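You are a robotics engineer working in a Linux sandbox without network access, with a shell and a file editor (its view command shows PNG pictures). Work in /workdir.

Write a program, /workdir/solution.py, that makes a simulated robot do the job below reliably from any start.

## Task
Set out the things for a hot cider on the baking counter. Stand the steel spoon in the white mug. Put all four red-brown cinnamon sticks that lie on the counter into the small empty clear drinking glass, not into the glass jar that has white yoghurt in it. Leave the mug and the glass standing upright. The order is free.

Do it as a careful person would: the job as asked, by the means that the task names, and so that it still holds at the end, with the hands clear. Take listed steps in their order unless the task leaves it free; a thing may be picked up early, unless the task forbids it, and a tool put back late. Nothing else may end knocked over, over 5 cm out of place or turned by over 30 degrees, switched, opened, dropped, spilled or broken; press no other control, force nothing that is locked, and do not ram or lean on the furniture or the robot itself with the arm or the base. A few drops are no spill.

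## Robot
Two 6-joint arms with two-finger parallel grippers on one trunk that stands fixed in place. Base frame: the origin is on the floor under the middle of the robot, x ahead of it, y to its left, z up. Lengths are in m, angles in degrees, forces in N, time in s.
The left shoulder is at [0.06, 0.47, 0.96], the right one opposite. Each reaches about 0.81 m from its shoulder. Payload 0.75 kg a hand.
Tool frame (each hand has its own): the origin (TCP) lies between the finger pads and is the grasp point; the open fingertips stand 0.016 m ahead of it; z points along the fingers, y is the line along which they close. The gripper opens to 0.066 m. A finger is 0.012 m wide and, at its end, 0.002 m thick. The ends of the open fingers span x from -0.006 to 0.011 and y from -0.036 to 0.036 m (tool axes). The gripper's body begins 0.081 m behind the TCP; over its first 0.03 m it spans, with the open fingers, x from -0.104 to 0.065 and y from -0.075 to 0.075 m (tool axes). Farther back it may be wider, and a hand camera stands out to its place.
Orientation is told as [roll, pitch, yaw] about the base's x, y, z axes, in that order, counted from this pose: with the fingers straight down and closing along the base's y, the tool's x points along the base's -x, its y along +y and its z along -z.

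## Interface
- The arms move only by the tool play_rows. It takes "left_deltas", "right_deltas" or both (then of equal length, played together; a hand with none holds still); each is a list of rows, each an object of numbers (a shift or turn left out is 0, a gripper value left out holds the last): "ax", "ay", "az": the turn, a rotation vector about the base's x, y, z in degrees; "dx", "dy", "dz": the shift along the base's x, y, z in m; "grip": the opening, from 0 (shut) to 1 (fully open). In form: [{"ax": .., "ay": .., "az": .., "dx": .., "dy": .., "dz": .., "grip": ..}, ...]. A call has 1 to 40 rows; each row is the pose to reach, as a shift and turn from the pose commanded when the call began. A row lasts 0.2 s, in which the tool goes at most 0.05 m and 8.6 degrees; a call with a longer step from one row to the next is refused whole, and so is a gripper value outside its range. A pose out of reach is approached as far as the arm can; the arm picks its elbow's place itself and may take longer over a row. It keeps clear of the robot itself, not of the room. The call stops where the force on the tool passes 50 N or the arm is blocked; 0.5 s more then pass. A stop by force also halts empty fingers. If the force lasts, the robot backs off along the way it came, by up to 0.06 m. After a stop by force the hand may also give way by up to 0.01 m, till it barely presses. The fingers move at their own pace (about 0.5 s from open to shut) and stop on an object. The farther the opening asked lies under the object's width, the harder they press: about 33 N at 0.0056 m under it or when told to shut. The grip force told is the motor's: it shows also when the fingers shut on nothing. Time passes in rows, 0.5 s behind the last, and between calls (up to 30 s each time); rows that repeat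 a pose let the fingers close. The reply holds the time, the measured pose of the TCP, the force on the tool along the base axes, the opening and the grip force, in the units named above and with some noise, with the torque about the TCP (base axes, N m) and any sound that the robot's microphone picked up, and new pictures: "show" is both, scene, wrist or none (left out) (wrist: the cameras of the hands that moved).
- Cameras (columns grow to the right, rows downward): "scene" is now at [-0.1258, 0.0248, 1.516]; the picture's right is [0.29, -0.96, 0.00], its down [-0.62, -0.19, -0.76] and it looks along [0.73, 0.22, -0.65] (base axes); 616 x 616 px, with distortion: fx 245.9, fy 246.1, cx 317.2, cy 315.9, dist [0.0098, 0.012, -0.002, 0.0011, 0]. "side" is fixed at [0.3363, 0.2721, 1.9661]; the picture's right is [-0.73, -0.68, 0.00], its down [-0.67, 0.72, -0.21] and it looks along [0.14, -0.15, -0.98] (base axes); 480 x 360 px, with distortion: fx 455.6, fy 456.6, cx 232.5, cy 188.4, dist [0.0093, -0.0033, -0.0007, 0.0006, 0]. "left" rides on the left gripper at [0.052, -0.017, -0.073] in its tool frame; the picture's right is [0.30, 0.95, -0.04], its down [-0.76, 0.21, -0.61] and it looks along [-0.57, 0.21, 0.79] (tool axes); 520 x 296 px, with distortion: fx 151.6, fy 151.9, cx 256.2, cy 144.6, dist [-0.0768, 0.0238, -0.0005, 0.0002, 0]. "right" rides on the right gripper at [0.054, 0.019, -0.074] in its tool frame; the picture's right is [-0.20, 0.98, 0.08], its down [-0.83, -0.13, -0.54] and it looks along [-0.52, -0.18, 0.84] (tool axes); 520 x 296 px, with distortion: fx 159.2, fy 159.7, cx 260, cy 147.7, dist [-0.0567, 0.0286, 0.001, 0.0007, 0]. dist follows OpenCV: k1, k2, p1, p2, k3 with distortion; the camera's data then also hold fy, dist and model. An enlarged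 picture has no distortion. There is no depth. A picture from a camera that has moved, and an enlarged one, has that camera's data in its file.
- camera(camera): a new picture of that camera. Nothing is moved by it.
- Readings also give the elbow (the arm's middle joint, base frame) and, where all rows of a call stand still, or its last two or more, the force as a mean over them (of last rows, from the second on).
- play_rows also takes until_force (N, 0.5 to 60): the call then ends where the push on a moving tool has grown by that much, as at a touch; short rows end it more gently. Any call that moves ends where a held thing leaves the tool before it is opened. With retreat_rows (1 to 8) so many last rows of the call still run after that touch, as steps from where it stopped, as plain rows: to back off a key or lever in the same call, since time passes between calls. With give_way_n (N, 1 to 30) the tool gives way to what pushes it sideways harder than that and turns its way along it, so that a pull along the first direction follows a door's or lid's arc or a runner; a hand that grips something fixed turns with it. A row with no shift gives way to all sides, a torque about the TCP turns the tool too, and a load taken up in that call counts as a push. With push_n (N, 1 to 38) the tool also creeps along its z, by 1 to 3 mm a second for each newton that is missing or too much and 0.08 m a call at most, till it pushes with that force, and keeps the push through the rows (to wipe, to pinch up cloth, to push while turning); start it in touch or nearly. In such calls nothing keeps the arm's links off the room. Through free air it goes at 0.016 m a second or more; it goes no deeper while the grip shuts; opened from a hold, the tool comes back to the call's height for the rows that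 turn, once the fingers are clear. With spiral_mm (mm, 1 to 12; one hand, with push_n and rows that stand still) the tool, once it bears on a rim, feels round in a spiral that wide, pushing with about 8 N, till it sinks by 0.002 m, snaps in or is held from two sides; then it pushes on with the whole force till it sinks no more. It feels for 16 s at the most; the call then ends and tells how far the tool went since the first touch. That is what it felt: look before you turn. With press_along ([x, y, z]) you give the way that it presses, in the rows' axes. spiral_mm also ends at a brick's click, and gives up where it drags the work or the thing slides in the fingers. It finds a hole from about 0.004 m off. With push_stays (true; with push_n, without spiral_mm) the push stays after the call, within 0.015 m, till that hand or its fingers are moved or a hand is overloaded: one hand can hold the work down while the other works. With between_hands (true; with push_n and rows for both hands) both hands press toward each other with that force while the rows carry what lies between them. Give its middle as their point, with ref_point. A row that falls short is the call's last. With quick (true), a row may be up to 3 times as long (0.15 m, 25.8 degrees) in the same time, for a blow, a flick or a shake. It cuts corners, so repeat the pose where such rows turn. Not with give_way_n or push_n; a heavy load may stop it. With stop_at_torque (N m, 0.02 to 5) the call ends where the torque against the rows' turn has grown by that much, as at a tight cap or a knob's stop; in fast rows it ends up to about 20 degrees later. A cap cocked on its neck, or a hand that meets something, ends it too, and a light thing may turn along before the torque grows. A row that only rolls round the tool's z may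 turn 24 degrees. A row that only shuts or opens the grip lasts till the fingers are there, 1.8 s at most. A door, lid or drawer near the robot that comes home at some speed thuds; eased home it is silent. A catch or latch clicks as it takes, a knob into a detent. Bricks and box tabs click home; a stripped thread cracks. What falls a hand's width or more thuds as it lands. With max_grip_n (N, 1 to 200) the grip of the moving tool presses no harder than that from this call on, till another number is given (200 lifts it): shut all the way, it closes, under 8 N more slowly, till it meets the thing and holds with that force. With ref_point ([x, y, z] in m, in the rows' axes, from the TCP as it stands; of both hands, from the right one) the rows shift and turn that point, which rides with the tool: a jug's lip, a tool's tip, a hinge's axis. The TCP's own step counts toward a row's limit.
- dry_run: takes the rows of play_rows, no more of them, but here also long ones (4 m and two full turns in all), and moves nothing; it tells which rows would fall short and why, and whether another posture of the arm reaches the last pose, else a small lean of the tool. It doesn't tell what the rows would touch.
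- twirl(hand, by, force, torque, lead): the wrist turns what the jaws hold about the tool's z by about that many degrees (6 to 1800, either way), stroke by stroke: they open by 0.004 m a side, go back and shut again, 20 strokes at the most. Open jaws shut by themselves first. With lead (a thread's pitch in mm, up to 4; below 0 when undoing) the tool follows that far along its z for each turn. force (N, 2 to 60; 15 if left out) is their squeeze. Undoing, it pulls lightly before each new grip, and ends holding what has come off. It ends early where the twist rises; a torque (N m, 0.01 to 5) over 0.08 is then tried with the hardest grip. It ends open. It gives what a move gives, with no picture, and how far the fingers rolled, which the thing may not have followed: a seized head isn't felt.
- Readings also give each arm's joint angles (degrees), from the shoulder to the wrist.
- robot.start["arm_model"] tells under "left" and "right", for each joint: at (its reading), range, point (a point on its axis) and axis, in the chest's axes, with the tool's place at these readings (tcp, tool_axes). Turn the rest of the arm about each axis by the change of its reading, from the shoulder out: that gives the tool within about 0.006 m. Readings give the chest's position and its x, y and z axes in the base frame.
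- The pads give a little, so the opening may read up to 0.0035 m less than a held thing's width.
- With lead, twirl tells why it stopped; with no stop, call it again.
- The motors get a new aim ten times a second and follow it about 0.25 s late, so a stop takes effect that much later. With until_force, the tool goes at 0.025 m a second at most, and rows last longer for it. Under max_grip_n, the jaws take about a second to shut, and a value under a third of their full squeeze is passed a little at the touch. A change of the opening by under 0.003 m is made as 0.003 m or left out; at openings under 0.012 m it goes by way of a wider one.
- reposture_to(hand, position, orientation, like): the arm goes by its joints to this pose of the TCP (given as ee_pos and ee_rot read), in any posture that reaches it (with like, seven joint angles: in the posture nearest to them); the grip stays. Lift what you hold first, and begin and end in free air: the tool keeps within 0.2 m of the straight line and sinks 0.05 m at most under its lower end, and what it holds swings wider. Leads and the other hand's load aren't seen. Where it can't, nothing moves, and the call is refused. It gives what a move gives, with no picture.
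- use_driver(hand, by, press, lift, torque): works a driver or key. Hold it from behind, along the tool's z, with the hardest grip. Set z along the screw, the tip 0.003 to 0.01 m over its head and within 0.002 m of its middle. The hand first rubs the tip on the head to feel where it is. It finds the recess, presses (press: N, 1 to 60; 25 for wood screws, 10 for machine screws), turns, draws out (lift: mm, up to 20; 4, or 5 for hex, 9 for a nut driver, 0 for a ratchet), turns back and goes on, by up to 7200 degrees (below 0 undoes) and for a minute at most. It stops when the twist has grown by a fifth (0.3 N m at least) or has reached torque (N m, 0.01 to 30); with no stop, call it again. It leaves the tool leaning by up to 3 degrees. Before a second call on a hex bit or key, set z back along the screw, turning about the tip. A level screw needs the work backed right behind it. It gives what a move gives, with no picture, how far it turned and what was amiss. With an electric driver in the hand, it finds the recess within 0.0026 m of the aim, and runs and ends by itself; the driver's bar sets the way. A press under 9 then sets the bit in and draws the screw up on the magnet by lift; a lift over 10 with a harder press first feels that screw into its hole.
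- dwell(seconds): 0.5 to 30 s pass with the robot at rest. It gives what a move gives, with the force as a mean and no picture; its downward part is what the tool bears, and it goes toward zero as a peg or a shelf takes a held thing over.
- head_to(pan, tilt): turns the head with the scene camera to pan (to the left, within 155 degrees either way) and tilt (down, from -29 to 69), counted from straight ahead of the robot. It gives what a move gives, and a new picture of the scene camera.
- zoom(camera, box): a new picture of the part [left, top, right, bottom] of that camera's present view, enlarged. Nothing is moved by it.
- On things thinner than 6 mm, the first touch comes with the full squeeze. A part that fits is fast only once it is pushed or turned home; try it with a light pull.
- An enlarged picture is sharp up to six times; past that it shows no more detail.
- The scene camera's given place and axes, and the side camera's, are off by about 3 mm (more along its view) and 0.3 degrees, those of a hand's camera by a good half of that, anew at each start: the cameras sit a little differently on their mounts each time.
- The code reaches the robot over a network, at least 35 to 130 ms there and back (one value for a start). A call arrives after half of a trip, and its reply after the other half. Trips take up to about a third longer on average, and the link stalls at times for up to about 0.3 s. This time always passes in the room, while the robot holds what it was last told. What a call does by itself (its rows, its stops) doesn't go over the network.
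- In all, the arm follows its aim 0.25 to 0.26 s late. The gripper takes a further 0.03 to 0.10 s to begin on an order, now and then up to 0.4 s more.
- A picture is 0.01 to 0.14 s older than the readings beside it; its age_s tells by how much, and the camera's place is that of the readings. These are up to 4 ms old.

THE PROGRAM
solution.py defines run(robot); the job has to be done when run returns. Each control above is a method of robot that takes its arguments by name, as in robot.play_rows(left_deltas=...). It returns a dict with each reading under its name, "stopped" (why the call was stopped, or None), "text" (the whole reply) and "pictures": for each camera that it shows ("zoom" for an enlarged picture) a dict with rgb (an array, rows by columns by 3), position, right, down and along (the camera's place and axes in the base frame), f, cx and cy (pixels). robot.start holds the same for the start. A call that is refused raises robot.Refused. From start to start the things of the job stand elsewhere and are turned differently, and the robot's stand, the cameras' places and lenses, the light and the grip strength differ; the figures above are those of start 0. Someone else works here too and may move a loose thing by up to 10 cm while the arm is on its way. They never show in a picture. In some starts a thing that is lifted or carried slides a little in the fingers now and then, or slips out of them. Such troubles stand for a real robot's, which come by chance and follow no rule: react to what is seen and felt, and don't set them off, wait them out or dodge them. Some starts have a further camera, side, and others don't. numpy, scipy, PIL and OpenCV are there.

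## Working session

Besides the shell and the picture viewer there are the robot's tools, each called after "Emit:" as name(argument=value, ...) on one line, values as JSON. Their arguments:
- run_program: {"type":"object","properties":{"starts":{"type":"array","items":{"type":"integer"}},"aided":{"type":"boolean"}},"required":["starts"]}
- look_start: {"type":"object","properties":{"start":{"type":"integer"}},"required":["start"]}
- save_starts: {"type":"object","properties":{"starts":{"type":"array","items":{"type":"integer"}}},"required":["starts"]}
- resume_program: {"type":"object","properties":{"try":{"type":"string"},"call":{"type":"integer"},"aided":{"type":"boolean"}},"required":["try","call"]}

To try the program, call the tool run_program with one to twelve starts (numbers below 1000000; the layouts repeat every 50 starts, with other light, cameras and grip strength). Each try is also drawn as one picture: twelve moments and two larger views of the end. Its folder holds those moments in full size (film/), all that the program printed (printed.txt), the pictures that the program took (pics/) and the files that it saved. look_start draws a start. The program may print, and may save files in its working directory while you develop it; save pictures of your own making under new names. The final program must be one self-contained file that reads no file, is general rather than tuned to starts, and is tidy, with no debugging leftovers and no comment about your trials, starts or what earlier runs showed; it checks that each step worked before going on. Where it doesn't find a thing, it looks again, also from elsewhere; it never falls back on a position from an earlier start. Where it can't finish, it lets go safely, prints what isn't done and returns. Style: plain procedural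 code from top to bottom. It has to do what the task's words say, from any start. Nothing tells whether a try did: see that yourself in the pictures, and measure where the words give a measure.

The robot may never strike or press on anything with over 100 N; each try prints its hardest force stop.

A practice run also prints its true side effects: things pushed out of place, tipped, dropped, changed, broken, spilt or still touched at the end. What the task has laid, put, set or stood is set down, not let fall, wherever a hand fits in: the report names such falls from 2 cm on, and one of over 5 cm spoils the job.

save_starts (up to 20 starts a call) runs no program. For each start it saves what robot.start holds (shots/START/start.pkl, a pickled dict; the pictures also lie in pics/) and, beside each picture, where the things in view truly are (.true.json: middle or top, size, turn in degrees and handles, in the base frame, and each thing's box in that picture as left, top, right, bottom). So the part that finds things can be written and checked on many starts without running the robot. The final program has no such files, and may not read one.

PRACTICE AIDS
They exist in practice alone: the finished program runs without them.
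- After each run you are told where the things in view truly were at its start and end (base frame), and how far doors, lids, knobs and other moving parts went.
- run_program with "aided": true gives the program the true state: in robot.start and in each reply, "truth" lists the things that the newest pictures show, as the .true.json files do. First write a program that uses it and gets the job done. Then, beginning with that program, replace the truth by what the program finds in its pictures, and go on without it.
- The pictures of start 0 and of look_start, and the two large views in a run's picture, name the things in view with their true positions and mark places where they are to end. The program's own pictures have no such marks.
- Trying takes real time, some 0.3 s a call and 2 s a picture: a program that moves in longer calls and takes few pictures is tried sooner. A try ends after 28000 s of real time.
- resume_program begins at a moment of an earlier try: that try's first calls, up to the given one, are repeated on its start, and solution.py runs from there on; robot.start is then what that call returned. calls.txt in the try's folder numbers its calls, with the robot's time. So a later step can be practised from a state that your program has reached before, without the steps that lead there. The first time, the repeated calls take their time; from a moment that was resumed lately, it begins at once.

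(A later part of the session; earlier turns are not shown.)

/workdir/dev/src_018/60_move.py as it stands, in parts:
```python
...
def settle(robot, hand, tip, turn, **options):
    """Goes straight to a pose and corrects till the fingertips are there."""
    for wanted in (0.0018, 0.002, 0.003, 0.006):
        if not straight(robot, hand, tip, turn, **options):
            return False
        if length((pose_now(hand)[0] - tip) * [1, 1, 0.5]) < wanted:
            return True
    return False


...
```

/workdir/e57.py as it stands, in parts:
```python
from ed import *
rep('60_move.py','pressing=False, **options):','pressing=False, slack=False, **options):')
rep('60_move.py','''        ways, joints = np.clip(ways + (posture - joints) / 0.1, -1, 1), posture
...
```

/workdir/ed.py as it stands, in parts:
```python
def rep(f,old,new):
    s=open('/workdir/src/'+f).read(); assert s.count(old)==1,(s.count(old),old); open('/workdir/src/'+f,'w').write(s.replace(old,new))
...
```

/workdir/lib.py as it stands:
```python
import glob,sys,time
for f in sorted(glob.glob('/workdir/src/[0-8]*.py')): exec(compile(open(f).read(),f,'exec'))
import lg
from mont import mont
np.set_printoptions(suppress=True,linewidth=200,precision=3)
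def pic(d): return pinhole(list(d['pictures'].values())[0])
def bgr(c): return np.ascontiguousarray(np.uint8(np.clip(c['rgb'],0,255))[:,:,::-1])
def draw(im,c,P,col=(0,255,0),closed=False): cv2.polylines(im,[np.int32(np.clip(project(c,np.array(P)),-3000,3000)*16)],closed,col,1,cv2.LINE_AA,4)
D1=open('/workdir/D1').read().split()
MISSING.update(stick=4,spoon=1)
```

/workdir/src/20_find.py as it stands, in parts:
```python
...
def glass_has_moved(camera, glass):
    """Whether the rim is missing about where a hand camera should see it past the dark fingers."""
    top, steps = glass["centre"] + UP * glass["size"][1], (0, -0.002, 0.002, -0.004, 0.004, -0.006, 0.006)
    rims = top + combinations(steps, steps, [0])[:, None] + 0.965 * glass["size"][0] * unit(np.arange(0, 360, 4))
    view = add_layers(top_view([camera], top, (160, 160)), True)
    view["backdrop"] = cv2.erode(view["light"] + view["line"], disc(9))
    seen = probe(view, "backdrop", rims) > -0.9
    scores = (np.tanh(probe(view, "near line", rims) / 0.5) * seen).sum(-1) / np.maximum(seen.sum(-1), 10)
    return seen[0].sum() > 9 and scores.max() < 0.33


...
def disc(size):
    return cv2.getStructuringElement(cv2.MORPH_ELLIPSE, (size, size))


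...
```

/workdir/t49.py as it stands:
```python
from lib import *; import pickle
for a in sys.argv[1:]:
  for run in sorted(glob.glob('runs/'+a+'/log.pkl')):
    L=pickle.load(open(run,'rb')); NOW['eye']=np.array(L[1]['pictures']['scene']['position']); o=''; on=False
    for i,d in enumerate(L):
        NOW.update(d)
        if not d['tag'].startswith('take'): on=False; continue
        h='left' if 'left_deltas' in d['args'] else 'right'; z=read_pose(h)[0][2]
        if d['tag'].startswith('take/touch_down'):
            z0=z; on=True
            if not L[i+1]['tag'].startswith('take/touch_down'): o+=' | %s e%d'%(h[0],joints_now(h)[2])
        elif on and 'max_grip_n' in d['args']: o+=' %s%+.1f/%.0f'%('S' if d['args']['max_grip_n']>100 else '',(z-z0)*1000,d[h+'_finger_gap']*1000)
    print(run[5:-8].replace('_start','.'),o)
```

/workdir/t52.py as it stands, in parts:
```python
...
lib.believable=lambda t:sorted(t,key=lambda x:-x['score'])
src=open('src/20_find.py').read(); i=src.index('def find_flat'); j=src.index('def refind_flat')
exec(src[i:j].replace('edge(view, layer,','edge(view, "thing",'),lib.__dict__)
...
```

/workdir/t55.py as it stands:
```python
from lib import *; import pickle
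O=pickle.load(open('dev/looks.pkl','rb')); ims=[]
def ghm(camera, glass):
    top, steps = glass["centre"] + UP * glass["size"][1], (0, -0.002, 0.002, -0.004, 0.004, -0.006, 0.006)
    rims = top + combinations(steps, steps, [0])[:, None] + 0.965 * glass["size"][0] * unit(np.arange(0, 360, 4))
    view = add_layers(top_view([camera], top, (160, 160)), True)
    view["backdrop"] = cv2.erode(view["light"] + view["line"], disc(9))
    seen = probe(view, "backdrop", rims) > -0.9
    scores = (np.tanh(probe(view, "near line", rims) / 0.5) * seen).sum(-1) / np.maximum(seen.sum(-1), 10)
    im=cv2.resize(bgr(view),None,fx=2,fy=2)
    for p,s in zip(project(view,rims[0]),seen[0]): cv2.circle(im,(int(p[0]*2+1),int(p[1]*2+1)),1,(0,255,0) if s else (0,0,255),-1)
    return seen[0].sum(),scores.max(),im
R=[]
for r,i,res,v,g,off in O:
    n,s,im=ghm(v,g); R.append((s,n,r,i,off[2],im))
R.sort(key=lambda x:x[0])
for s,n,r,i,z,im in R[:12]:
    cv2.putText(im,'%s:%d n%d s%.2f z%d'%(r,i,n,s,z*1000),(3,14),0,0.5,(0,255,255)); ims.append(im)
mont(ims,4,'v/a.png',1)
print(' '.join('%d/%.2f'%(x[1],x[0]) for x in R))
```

View /workdir/v/a.png

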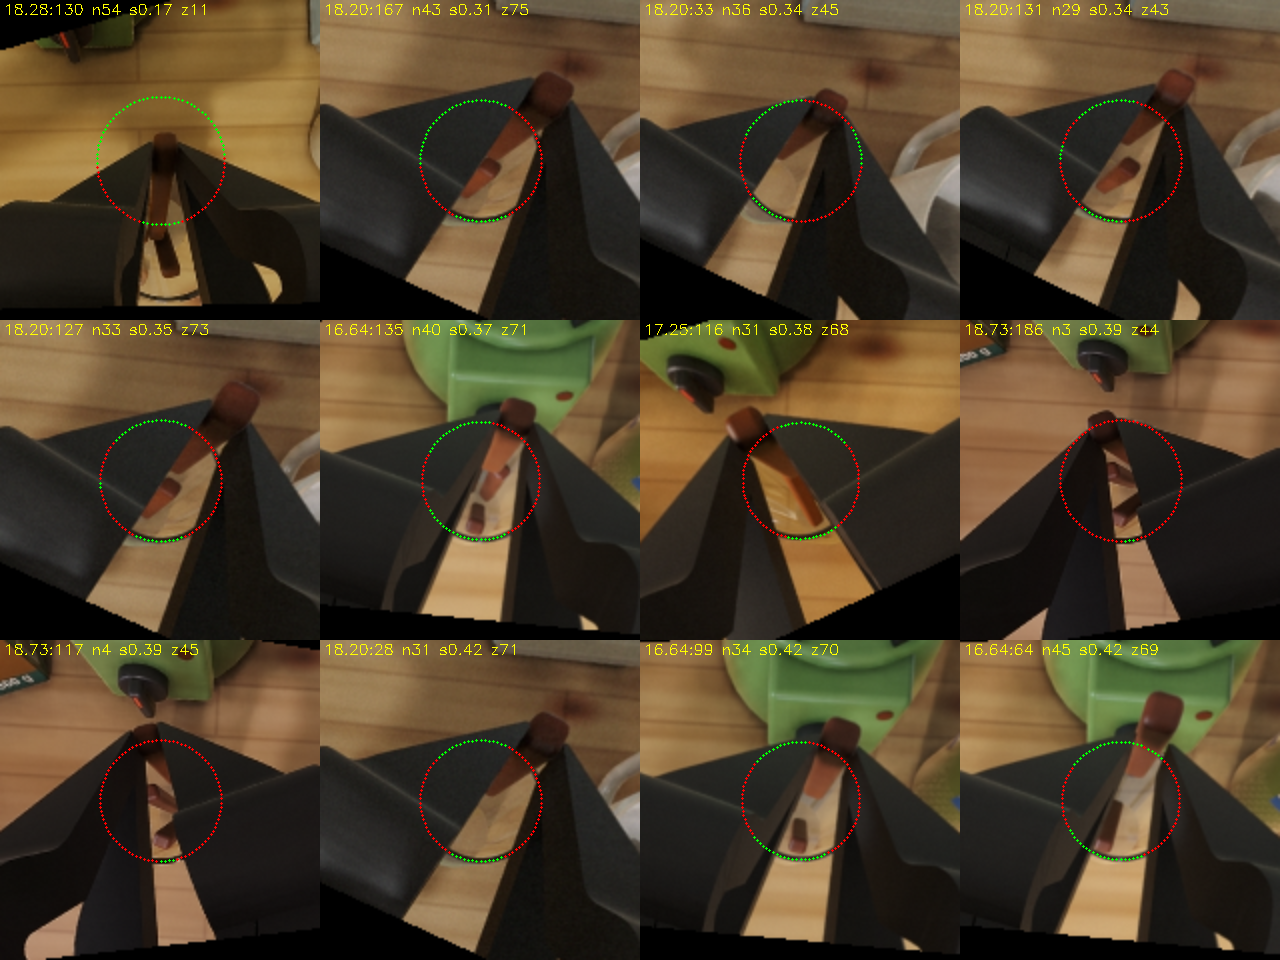

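```bash
cd /workdir && sed -i 's/cv2.erode(view\["light"\] + view\["line"\], disc(9))/cv2.erode(view["light"] + view["red"] + view["line"], disc(9))/' t55.py && python3 t55.py
```

```text
52/0.15 3/0.39 4/0.39 31/0.49 2/0.55 26/0.57 5/0.57 31/0.57 5/0.57 20/0.57 24/0.57 19/0.58 17/0.59 43/0.61 30/0.62 49/0.63 41/0.63 39/0.63 44/0.64 44/0.64 49/0.66 44/0.66 54/0.66 55/0.67 35/0.67 40/0.68 36/0.69 24/0.70 9/0.70 35/0.70 21/0.71 33/0.71 20/0.71 23/0.72 53/0.72 24/0.73 29/0.73 38/0.73 27/0.73 45/0.73 23/0.74 17/0.74 36/0.74 49/0.75 22/0.75 19/0.75 19/0.75 13/0.75 39/0.76 46/0.76 43/0.76 7/0.76 25/0.76 52/0.76 22/0.77 35/0.77 44/0.77 47/0.77 48/0.77 53/0.78 40/0.78 29/0.78 16/0.78 35/0.78 7/0.78 22/0.79 17/0.79 18/0.79 36/0.79 16/0.79 49/0.79 37/0.80 21/0.80 30/0.80 30/0.80 35/0.80 11/0.81 15/0.81 12/0.81 33/0.82 13/0.83 33/0.83 12/0.83 58/0.84 30/0.85 17/0.85 13/0.86 26/0.86 14/0.86 13/0.86 9/0.87 25/0.87 12/0.88 15/0.88 15/0.88 12/0.88 15/0.88 11/0.88 13/0.89 13/0.89 10/0.90 11/0.90 13/0.90 10/0.90 11/0.90 12/0.90 16/0.91 14/0.91 14/0.91 17/0.91 13/0.92 13/0.92 13/0.92 12/0.92 14/0.92 18/0.92 12/0.92 16/0.92 12/0.93 12/0.93 12/0.93 14/0.94
```

View /workdir/v/a.png

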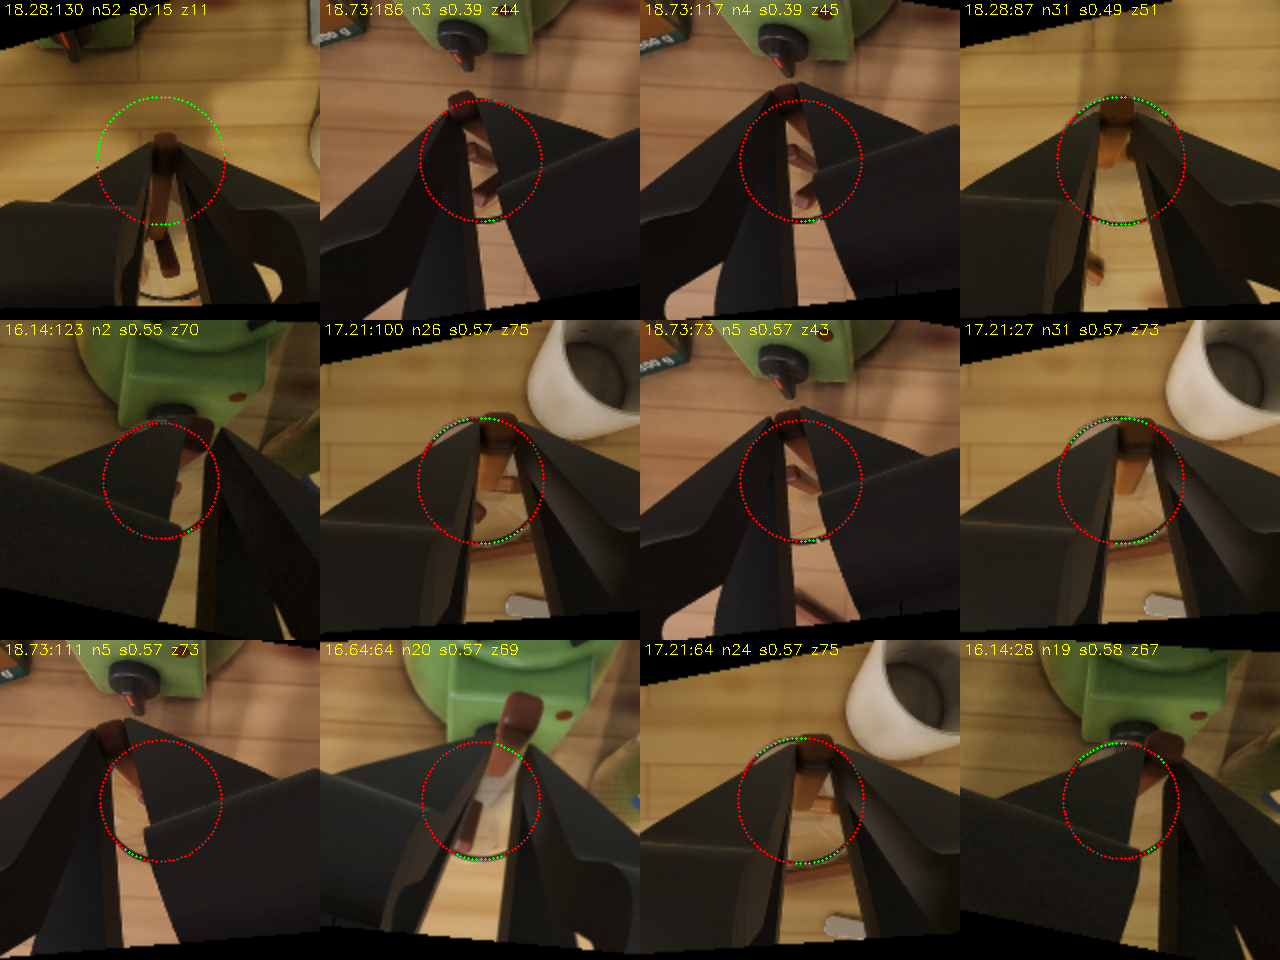

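```bash
cd /workdir && python3 - <<'EOF'
from ed import *
rep('20_find.py','cv2.erode(view["light"] + view["line"], disc(9))','cv2.erode(view["light"] + view["red"] + view["line"], disc(9))')
rep('20_find.py','scores.max() < 0.33','scores.max() < 0.36')
rep('60_move.py','[1, 1, 0.5]','[1, 1, 0.3]')
EOF
./mk.sh
```

```text
1423 solution.py
```

Emit:
run_program(starts=[23,70,64,61,72,75,77,79], aided=true)

```text
start 23: the program ran to its end; ended at 363 s after 253 calls; force stops 0; side effects: none; picture: runs/019_start23/film.png
truly, at the start (base frame, m): spoon middle [0.41, -0.34, 0.902], turned -99.0 degrees; mug middle [0.583, -0.299, 0.95], turned -92.0 degrees; cinnamon stick middle [0.431, -0.143, 0.902], turned 41.0 degrees; glass middle [0.633, -0.104, 0.945], turned 165.0 degrees; cinnamon stick middle [0.533, -0.092, 0.902], turned 56.0 degrees; cinnamon stick middle [0.444, 0.026, 0.902], turned 124.0 degrees; cinnamon stick middle [0.536, -0.219, 0.902], turned -121.0 degrees; sugar bowl middle [0.605, 0.608, 0.928], turned 116.0 degrees; rice bowl middle [0.651, 0.473, 0.928], turned 104.0 degrees
truly, at the end (base frame, m): spoon middle [0.602, -0.286, 0.977], turned -174.0 degrees; mug middle [0.587, -0.301, 0.95], turned -93.0 degrees; cinnamon stick middle [0.64, -0.096, 0.941], turned 125.0 degrees; glass middle [0.633, -0.105, 0.945], turned 165.0 degrees; cinnamon stick middle [0.623, -0.099, 0.941], turned 125.0 degrees; cinnamon stick middle [0.64, -0.114, 0.941], turned 122.0 degrees; cinnamon stick middle [0.628, -0.114, 0.941], turned 122.0 degrees; apple ring middle [0.487, -0.522, 0.913], turned 114.0 degrees; apple ring middle [0.519, -0.593, 0.913], turned 114.0 degrees; apple board middle [0.519, -0.593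, 0.903], turned -66.0 degrees
truly, parts that move: top pan drawer slides from 0 (shut) to 418 (open) mm: 65.2 at the start, 65.2 to 65.2 on the way, 65.2 at the end; blender dial turns from 0 (shut) to 70 (open) degrees: 0 at the start, 0 to 0 on the way, 0 at the end; yoghurt maker dial turns from 0 (shut) to 90 (open) degrees: 0 at the start, 0 to 0 on the way, 0 at the end; yoghurt maker door turns from 0 (shut) to 110 (open) degrees: 0 at the start, 0 to 0 on the way, 0 at the end; blender whisk turns from 0 (shut) to 360 (open) degrees: -0 at the start, -0 to -0 on the way, -0 at the end

start 70: the program ran to its end; ended at 312 s after 208 calls; force stops 0; side effects: none; picture: runs/019_start70/film.png
truly, at the start (base frame, m): spoon middle [0.453, -0.196, 0.904], turned -83.0 degrees; mug middle [0.611, -0.098, 0.952], turned -13.0 degrees; cinnamon stick middle [0.485, 0.135, 0.905], turned 148.0 degrees; glass middle [0.631, -0.011, 0.942], turned 163.0 degrees; cinnamon stick middle [0.604, 0.2, 0.905], turned -157.0 degrees; cinnamon stick middle [0.513, 0.229, 0.905], turned 124.0 degrees; cinnamon stick middle [0.512, 0.038, 0.905], turned 122.0 degrees; apple ring middle [0.535, -0.385, 0.915], turned 66.0 degrees; fruit dryer dial middle [0.66, -0.53, 1.103], turned to 0.0 degrees (shut 0.0, open 90.0); pastry brush middle [0.571, 0.39, 0.905], turned -119.0 degrees; apple ring middle [0.567, -0.313, 0.915], turned 66.0 degrees; apple board middle [0.567, -0.313, 0.906], turned -114.0 degrees; fruit dryer door middle [0.654, -0.625, 0.989], turned to 0.0 degrees (shut 0.0, open 110.0); apple ring middle [0.599, -0.241, 0.915], turned 66.0 degrees
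truly, at the end (base frame, m): spoon middle [0.61, -0.085, 0.981], turned -163.0 degrees; mug middle [0.611, -0.098, 0.952], turned -13.0 degrees; cinnamon stick middle [0.619, -0.014, 0.943], turned 138.0 degrees; glass middle [0.631, -0.011, 0.942], turned 163.0 degrees; cinnamon stick middle [0.626, 0.004, 0.944], turned -176.0 degrees; cinnamon stick middle [0.644, -0.016, 0.943], turned -98.0 degrees; cinnamon stick middle [0.634, -0.023, 0.943], turned -128.0 degrees; apple ring middle [0.535, -0.385, 0.915], turned 66.0 degrees; fruit dryer dial middle [0.66, -0.53, 1.103], turned to 0.0 degrees (shut 0.0, open 90.0); pastry brush middle [0.571, 0.39, 0.905], turned -119.0 degrees
truly, parts that move: fruit dryer dial turns from 0 (shut) to 90 (open) degrees: 0 at the start, 0 to 0 on the way, 0 at the end; fruit dryer door turns from 0 (shut) to 110 (open) degrees: 0 at the start, 0 to 0 on the way, 0 at the end; blender dial turns from 0 (shut) to 70 (open) degrees: 0 at the start, 0 to 0 on the way, 0 at the end; top pan drawer slides from 0 (shut) to 418 (open) mm: 32.6 at the start, 32.6 to 32.6 on the way, 32.6 at the end; yoghurt maker dial turns from 0 (shut) to 90 (open) degrees: 0 at the start, 0 to 0 on the way, 0 at the end; blender whisk turns from 0 (shut) to 360 (open) degrees: -0 at the start, -0 to -0 on the way, -0 at the end; yoghurt maker door turns from 0 (shut) to 110 (open) degrees: 0 at the start, 0 to 0 on the way, 0 at the end

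start 64: the program ran to its end; ended at 327 s after 218 calls; force stops 0; side effects: none; picture: runs/019_start64/film.png
truly, at the start (base frame, m): spoon middle [0.438, -0.172, 0.9], turned -106.0 degrees; mug middle [0.634, -0.108, 0.948], turned -165.0 degrees; cinnamon stick middle [0.474, -0.001, 0.901], turned 173.0 degrees; glass middle [0.684, 0.145, 0.944], turned 56.0 degrees; cinnamon stick middle [0.468, 0.056, 0.901], turned -9.0 degrees; cinnamon stick middle [0.57, 0.19, 0.901], turned 63.0 degrees; cinnamon stick middle [0.531, -0.024, 0.901], turned -91.0 degrees; apple ring middle [0.564, -0.271, 0.912], turned 91.0 degrees
truly, at the end (base frame, m): spoon middle [0.672, -0.105, 0.983], turned 179.0 degrees; mug middle [0.634, -0.108, 0.948], turned -165.0 degrees; cinnamon stick middle [0.701, 0.145, 0.939], turned 66.0 degrees; glass middle [0.684, 0.148, 0.944], turned 56.0 degrees; cinnamon stick middle [0.682, 0.131, 0.939], turned 79.0 degrees; cinnamon stick middle [0.688, 0.146, 0.939], turned 85.0 degrees; cinnamon stick middle [0.683, 0.166, 0.939], turned -48.0 degrees; fruit dryer dial middle [0.646, -0.563, 1.099], turned to 0.0 degrees (shut 0.0, open 90.0); apple ring middle [0.567, -0.433, 0.912], turned 91.0 degrees; pastry brush middle [0.543, 0.364, 0.901], turned -76.0 degrees
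truly, parts that move: fruit dryer dial turns from 0 (shut) to 90 (open) degrees: 0 at the start, 0 to 0 on the way, 0 at the end; yoghurt maker dial turns from 0 (shut) to 90 (open) degrees: 0 at the start, 0 to 0 on the way, 0 at the end; blender dial turns from 0 (shut) to 70 (open) degrees: 0 at the start, 0 to 0 on the way, 0 at the end; yoghurt maker door turns from 0 (shut) to 110 (open) degrees: 0 at the start, 0 to 0 on the way, 0 at the end; top pan drawer slides from 0 (shut) to 418 (open) mm: -0 at the start, -0 to -0 on the way, -0 at the end; blender whisk turns from 0 (shut) to 360 (open) degrees: -0 at the start, -0 to -0 on the way, -0 at the end

start 61: the program ran to its end; ended at 368 s after 247 calls; force stops 0; side effects: none; picture: runs/019_start61/film.png
truly, at the start (base frame, m): spoon middle [0.367, -0.167, 0.912], turned 95.0 degrees; mug middle [0.551, -0.197, 0.961], turned 166.0 degrees; cinnamon stick middle [0.371, 0.006, 0.913], turned 136.0 degrees; glass middle [0.549, 0.11, 0.954], turned 33.0 degrees; cinnamon stick middle [0.41, 0.091, 0.913], turned -128.0 degrees; cinnamon stick middle [0.403, 0.178, 0.913], turned 30.0 degrees; cinnamon stick middle [0.462, -0.194, 0.913], turned 106.0 degrees; pastry brush middle [0.358, 0.352, 0.913], turned -80.0 degrees; flour bowl middle [0.475, 0.419, 0.933], turned 38.0 degrees; apple ring middle [0.474, -0.481, 0.923], turned 94.0 degrees; apple ring middle [0.469, -0.404, 0.923], turned 94.0 degrees; apple board middle [0.469, -0.404, 0.914], turned -86.0 degrees; apple ring middle [0.464, -0.326, 0.923], turned 94.0 degrees; rice bowl middle [0.546, 0.587, 0.938], turned 92.0 degrees; fruit dryer dial middle [0.639, -0.607, 1.111], turned to 0.0 degrees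 (shut 0.0, open 90.0); sea salt box middle [0.604, -0.356, 0.983], turned 30.0 degrees
truly, at the end (base frame, m): spoon middle [0.584, -0.194, 0.993], turned -162.0 degrees; mug middle [0.551, -0.197, 0.961], turned 166.0 degrees; cinnamon stick middle [0.532, 0.114, 0.951], turned -172.0 degrees; glass middle [0.548, 0.109, 0.954], turned 34.0 degrees; cinnamon stick middle [0.565, 0.109, 0.951], turned -172.0 degrees; cinnamon stick middle [0.549, 0.111, 0.947], turned -82.0 degrees; cinnamon stick middle [0.535, 0.102, 0.951], turned -172.0 degrees; pastry brush middle [0.358, 0.352, 0.913], turned -80.0 degrees; flour bowl middle [0.475, 0.419, 0.933], turned 38.0 degrees; apple ring middle [0.474, -0.481, 0.923], turned 94.0 degrees; apple ring middle [0.469, -0.404, 0.923], turned 94.0 degrees; apple board middle [0.469, -0.404, 0.914], turned -86.0 degrees; apple ring middle [0.464, -0.326, 0.923], turned 94.0 degrees; fruit dryer dial middle [0.639, -0.607, 1.111], turned to 0.0 degrees (shut 0.0, open 90.0); rice bowl middle [0.546, 0.587, 0.938], turned 92.0 degrees; sea salt box middle [0.604, -0.356, 0.983], turned 30.0 degrees
truly, parts that move: fruit dryer dial turns from 0 (shut) to 90 (open) degrees: 0 at the start, 0 to 0 on the way, 0 at the end; blender dial turns from 0 (shut) to 70 (open) degrees: 0 at the start, 0 to 0 on the way, 0 at the end; blender whisk turns from 0 (shut) to 360 (open) degrees: -0 at the start, -0 to -0 on the way, -0 at the end; top pan drawer slides from 0 (shut) to 418 (open) mm: 36.1 at the start, 36.1 to 36.1 on the way, 36.1 at the end; yoghurt maker dial turns from 0 (shut) to 90 (open) degrees: 0 at the start, 0 to 0 on the way, 0 at the end; yoghurt maker door turns from 0 (shut) to 110 (open) degrees: 0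 at the start, 0 to 0 on the way, 0 at the end

start 72: the program ran to its end; ended at 349 s after 233 calls; force stops 0; side effects: none; picture: runs/019_start72/film.png
truly, at the start (base frame, m): spoon middle [0.348, -0.202, 0.903], turned 93.0 degrees; mug middle [0.563, -0.143, 0.951], turned 165.0 degrees; cinnamon stick middle [0.451, -0.011, 0.904], turned -161.0 degrees; glass middle [0.594, 0.182, 0.946], turned -70.0 degrees; cinnamon stick middle [0.432, 0.196, 0.904], turned -94.0 degrees; cinnamon stick middle [0.391, 0.197, 0.904], turned 63.0 degrees; cinnamon stick middle [0.429, -0.145, 0.904], turned 62.0 degrees; pastry brush middle [0.374, 0.454, 0.905], turned -96.0 degrees; flour bowl middle [0.482, 0.543, 0.925], turned 133.0 degrees; apple ring middle [0.478, -0.289, 0.915], turned 83.0 degrees; rice bowl middle [0.47, 0.714, 0.93], turned 93.0 degrees; oil dish middle [0.554, 0.324, 0.917], turned 73.0 degrees; yoghurt maker dial middle [0.648, -0.123, 1.072], turned to 0.0 degrees (shut 0.0, open 90.0); apple ring middle [0.469, -0.36, 0.915], turned 83.0 degrees; apple board middle [0.469, -0.36, 0.905], turned -97.0 degrees; yoghurt maker door middle [0.652, -0.179, 0.973], turned to 0.0 degrees (shut 0.0, open 110.0)
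truly, at the end (base frame, m): spoon middle [0.593, -0.133, 0.982], turned -132.0 degrees; mug middle [0.563, -0.142, 0.951], turned 165.0 degrees; cinnamon stick middle [0.592, 0.194, 0.943], turned 22.0 degrees; glass middle [0.594, 0.182, 0.946], turned -70.0 degrees; cinnamon stick middle [0.603, 0.187, 0.943], turned 152.0 degrees; cinnamon stick middle [0.594, 0.172, 0.943], turned 57.0 degrees; cinnamon stick middle [0.58, 0.176, 0.943], turned 172.0 degrees; pastry brush middle [0.374, 0.454, 0.905], turned -96.0 degrees; apple ring middle [0.46, -0.432, 0.915], turned 83.0 degrees; flour bowl middle [0.482, 0.543, 0.925], turned 133.0 degrees; apple ring middle [0.469, -0.36, 0.915], turned 83.0 degrees; fruit dryer dial middle [0.613, -0.564, 1.102], turned to 0.0 degrees (shut 0.0, open 90.0); apple board middle [0.469, -0.36, 0.905], turned -97.0 degrees; apple ring middle [0.478, -0.289, 0.915], turned 83.0 degrees; rice bowl middle [0.47, 0.714, 0.93], turned 93.0 degrees
truly, parts that move: yoghurt maker dial turns from 0 (shut) to 90 (open) degrees: 0 at the start, 0 to 0 on the way, 0 at the end; yoghurt maker door turns from 0 (shut) to 110 (open) degrees: 0 at the start, 0 to 0 on the way, 0 at the end; fruit dryer dial turns from 0 (shut) to 90 (open) degrees: 0 at the start, 0 to 0 on the way, 0 at the end; blender dial turns from 0 (shut) to 70 (open) degrees: 0 at the start, 0 to 0 on the way, 0 at the end; top pan drawer slides from 0 (shut) to 418 (open) mm: 43.4 at the start, 43.4 to 43.4 on the way, 43.4 at the end; blender whisk turns from 0 (shut) to 360 (open) degrees: -0 at the start, -0 to -0 on the way, -0 at the end; grain mill crank turns from 0 (shut) to 360 (open) degrees: 0 at the start, 0 to 0 on the way, 0 at the end

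start 75: the program ran to its end; ended at 326 s after 221 calls; force stops 0; side effects: none; picture: runs/019_start75/film.png
truly, at the start (base frame, m): spoon middle [0.36, -0.194, 0.896], turned 84.0 degrees; mug middle [0.558, -0.109, 0.939], turned 9.0 degrees; cinnamon stick middle [0.361, 0.059, 0.897], turned -89.0 degrees; glass middle [0.564, 0.042, 0.937], turned -161.0 degrees; cinnamon stick middle [0.421, 0.129, 0.897], turned 156.0 degrees; cinnamon stick middle [0.436, 0.002, 0.897], turned -137.0 degrees; cinnamon stick middle [0.442, -0.093, 0.897], turned 37.0 degrees; apple ring middle [0.45, -0.238, 0.908], turned 89.0 degrees; yoghurt maker dial middle [0.631, -0.132, 1.065], turned to 0.0 degrees (shut 0.0, open 90.0); apple ring middle [0.45, -0.309, 0.908], turned 89.0 degrees; apple board middle [0.45, -0.309, 0.898], turned -91.0 degrees; oil dish middle [0.5, 0.288, 0.909], turned 51.0 degrees; pastry brush middle [0.391, 0.407, 0.897], turned -104.0 degrees; apple ring middle [0.449, -0.381, 0.908], turned 89.0 degrees; yoghurt maker door middle [0.631, -0.188, 0.966], turned to 0.0 degrees (shut 0.0, open 110.0); blender dial middle [0.642, 0.123, 0.932], turned to 0.0 degrees (shut 0.0, open 70.0)
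truly, at the end (base frame, m): spoon middle [0.566, -0.109, 0.975], turned -180.0 degrees; mug middle [0.561, -0.11, 0.939], turned 9.0 degrees; cinnamon stick middle [0.558, 0.046, 0.934], turned -65.0 degrees; glass middle [0.564, 0.042, 0.937], turned -161.0 degrees; cinnamon stick middle [0.569, 0.058, 0.935], turned 151.0 degrees; cinnamon stick middle [0.575, 0.047, 0.935], turned 107.0 degrees; cinnamon stick middle [0.574, 0.027, 0.935], turned 108.0 degrees; fruit dryer dial middle [0.568, -0.57, 1.095], turned to 0.0 degrees (shut 0.0, open 90.0); pastry brush middle [0.391, 0.407, 0.897], turned -104.0 degrees; apple ring middle [0.449, -0.381, 0.908], turned 89.0 degrees; apple ring middle [0.45, -0.309, 0.908], turned 89.0 degrees; apple board middle [0.45, -0.309, 0.898], turned -91.0 degrees; rice bowl middle [0.476, 0.672, 0.922], turned 62.0 degrees; apple ring middle [0.45, -0.238, 0.908], turned 89.0 degrees; oil dish middle [0.5, 0.288, 0.909], turned 51.0 degrees; fruit dryer door middle [0.568, -0.665, 0.981], turned to 0.0 degrees (shut 0.0, open 110.0)
truly, parts that move: yoghurt maker dial turns from 0 (shut) to 90 (open) degrees: 0 at the start, 0 to 0 on the way, 0 at the end; yoghurt maker door turns from 0 (shut) to 110 (open) degrees: 0 at the start, 0 to 0 on the way, 0 at the end; blender dial turns from 0 (shut) to 70 (open) degrees: 0 at the start, 0 to 0 on the way, 0 at the end; fruit dryer dial turns from 0 (shut) to 90 (open) degrees: 0 at the start, 0 to 0 on the way, 0 at the end; fruit dryer door turns from 0 (shut) to 110 (open) degrees: 0 at the start, 0 to 0 on the way, 0 at the end; blender whisk turns from 0 (shut) to 360 (open) degrees: -0 at the start, -0 to -0 on the way, -0 at the end; top pan drawer slides from 0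 (shut) to 418 (open) mm: 0 at the start, 0 to 0 on the way, 0 at the end

start 77: the program ran to its end; ended at 313 s after 218 calls; force stops 0; side effects: none; picture: runs/019_start77/film.png
truly, at the start (base frame, m): spoon middle [0.328, -0.057, 0.897], turned 92.0 degrees; mug middle [0.482, 0.062, 0.943], turned -153.0 degrees; cinnamon stick middle [0.345, 0.106, 0.898], turned 10.0 degrees; glass middle [0.529, 0.158, 0.938], turned 110.0 degrees; cinnamon stick middle [0.384, 0.187, 0.898], turned 50.0 degrees; cinnamon stick middle [0.356, 0.24, 0.898], turned -162.0 degrees; cinnamon stick middle [0.379, 0.024, 0.898], turned 94.0 degrees; fruit dryer dial middle [0.6, -0.426, 1.095], turned to 0.0 degrees (shut 0.0, open 90.0); apple ring middle [0.404, -0.247, 0.909], turned 70.0 degrees; blender lid middle [0.667, 0.275, 1.181], turned -84.0 degrees; pastry brush middle [0.331, 0.514, 0.898], turned -120.0 degrees; blender dial middle [0.573, 0.27, 0.932], turned to 0.0 degrees (shut 0.0, open 70.0); fruit dryer door middle [0.613, -0.52, 0.981], turned to 0.0 degrees (shut 0.0, open 110.0); oil dish middle [0.436, 0.512, 0.911], turned 107.0 degrees; blender jug middle [0.67, 0.25, 1.073], turned -84.0 degrees; blender whisk middle [0.667, 0.275, 0.995], turned to -0.0 degrees (shut 0.0, open 360.0)
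truly, at the end (base frame, m): spoon middle [0.522, 0.078, 0.975], turned -159.0 degrees; mug middle [0.483, 0.062, 0.943], turned -153.0 degrees; cinnamon stick middle [0.527, 0.162, 0.934], turned -114.0 degrees; glass middle [0.529, 0.158, 0.938], turned 111.0 degrees; cinnamon stick middle [0.534, 0.147, 0.938], turned -48.0 degrees; cinnamon stick middle [0.511, 0.163, 0.938], turned 132.0 degrees; cinnamon stick middle [0.541, 0.164, 0.938], turned 153.0 degrees; pastry brush middle [0.331, 0.514, 0.898], turned -120.0 degrees; oil dish middle [0.436, 0.512, 0.911], turned 107.0 degrees; fruit dryer dial middle [0.6, -0.426, 1.095], turned to 0.0 degrees (shut 0.0, open 90.0); flour bowl middle [0.468, 0.648, 0.918], turned 141.0 degrees; apple ring middle [0.404, -0.247, 0.909], turned 70.0 degrees; fruit dryer door middle [0.613, -0.52, 0.981], turned to 0.0 degrees (shut 0.0, open 110.0); rice bowl middle [0.33, 0.804, 0.923], turned 66.0 degrees
truly, parts that move: fruit dryer dial turns from 0 (shut) to 90 (open) degrees: 0 at the start, 0 to 0 on the way, 0 at the end; blender dial turns from 0 (shut) to 70 (open) degrees: 0 at the start, 0 to 0 on the way, 0 at the end; fruit dryer door turns from 0 (shut) to 110 (open) degrees: 0 at the start, 0 to 0 on the way, 0 at the end; blender whisk turns from 0 (shut) to 360 (open) degrees: -0 at the start, -0 to -0 on the way, -0 at the end; yoghurt maker dial turns from 0 (shut) to 90 (open) degrees: 0 at the start, 0 to 0 on the way, 0 at the end; yoghurt maker door turns from 0 (shut) to 110 (open) degrees: 0 at the start, 0 to 0 on the way, 0 at the end; top pan drawer slides from 0 (shut) to 418 (open) mm: 0 at the start, 0 to 0 on the way, 0 at the end

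start 79: the program ran to its end; ended at 346 s after 233 calls; force stops 0; side effects: none; picture: runs/019_start79/film.png
truly, at the start (base frame, m): spoon middle [0.413, -0.286, 0.906], turned 85.0 degrees; mug middle [0.582, -0.193, 0.956], turned -116.0 degrees; cinnamon stick middle [0.432, -0.036, 0.907], turned -99.0 degrees; glass middle [0.551, -0.044, 0.946], turned -126.0 degrees; cinnamon stick middle [0.491, 0.03, 0.907], turned -86.0 degrees; cinnamon stick middle [0.461, 0.167, 0.907], turned 34.0 degrees; cinnamon stick middle [0.452, -0.107, 0.907], turned -8.0 degrees; pastry brush middle [0.485, 0.344, 0.908], turned -87.0 degrees; flour bowl middle [0.602, 0.441, 0.927], turned 84.0 degrees; apple ring middle [0.518, -0.379, 0.918], turned 98.0 degrees; rice bowl middle [0.608, 0.596, 0.932], turned 64.0 degrees; yoghurt maker dial middle [0.699, -0.205, 1.075], turned to 0.0 degrees (shut 0.0, open 90.0); apple ring middle [0.529, -0.452, 0.918], turned 98.0 degrees; sea salt box middle [0.42, -0.569, 0.977], turned 47.0 degrees
truly, at the end (base frame, m): spoon middle [0.613, -0.177, 0.99], turned 175.0 degrees; mug middle [0.583, -0.193, 0.956], turned -116.0 degrees; cinnamon stick middle [0.561, -0.043, 0.948], turned -55.0 degrees; glass middle [0.551, -0.044, 0.946], turned -126.0 degrees; cinnamon stick middle [0.554, -0.031, 0.948], turned -24.0 degrees; cinnamon stick middle [0.543, -0.043, 0.946], turned 66.0 degrees; cinnamon stick middle [0.552, -0.058, 0.948], turned 93.0 degrees; sea salt box middle [0.42, -0.569, 0.977], turned 47.0 degrees; apple ring middle [0.529, -0.452, 0.918], turned 98.0 degrees; apple ring middle [0.518, -0.379, 0.918], turned 98.0 degrees; pastry brush middle [0.485, 0.344, 0.908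], turned -87.0 degrees; apple board middle [0.529, -0.452, 0.908], turned -82.0 degrees; fruit dryer dial middle [0.618, -0.64, 1.105], turned to 0.0 degrees (shut 0.0, open 90.0); apple ring middle [0.539, -0.524, 0.918], turned 98.0 degrees
truly, parts that move: yoghurt maker dial turns from 0 (shut) to 90 (open) degrees: 0 at the start, 0 to 0 on the way, 0 at the end; fruit dryer dial turns from 0 (shut) to 90 (open) degrees: 0 at the start, 0 to 0 on the way, 0 at the end; yoghurt maker door turns from 0 (shut) to 110 (open) degrees: 0 at the start, 0 to 0 on the way, 0 at the end; top pan drawer slides from 0 (shut) to 418 (open) mm: 0 at the start, 0 to 0 on the way, 0 at the end; blender dial turns from 0 (shut) to 70 (open) degrees: 0 at the start, 0 to 0 on the way, 0 at the end; blender whisk turns from 0 (shut) to 360 (open) degrees: -0 at the start, -0 to -0 on the way, -0 at the end; garlic scoop drawer slides from 0 (shut) to 156 (open) mm: 0 at the start, 0 to 0 on the way, 0 at the end
```

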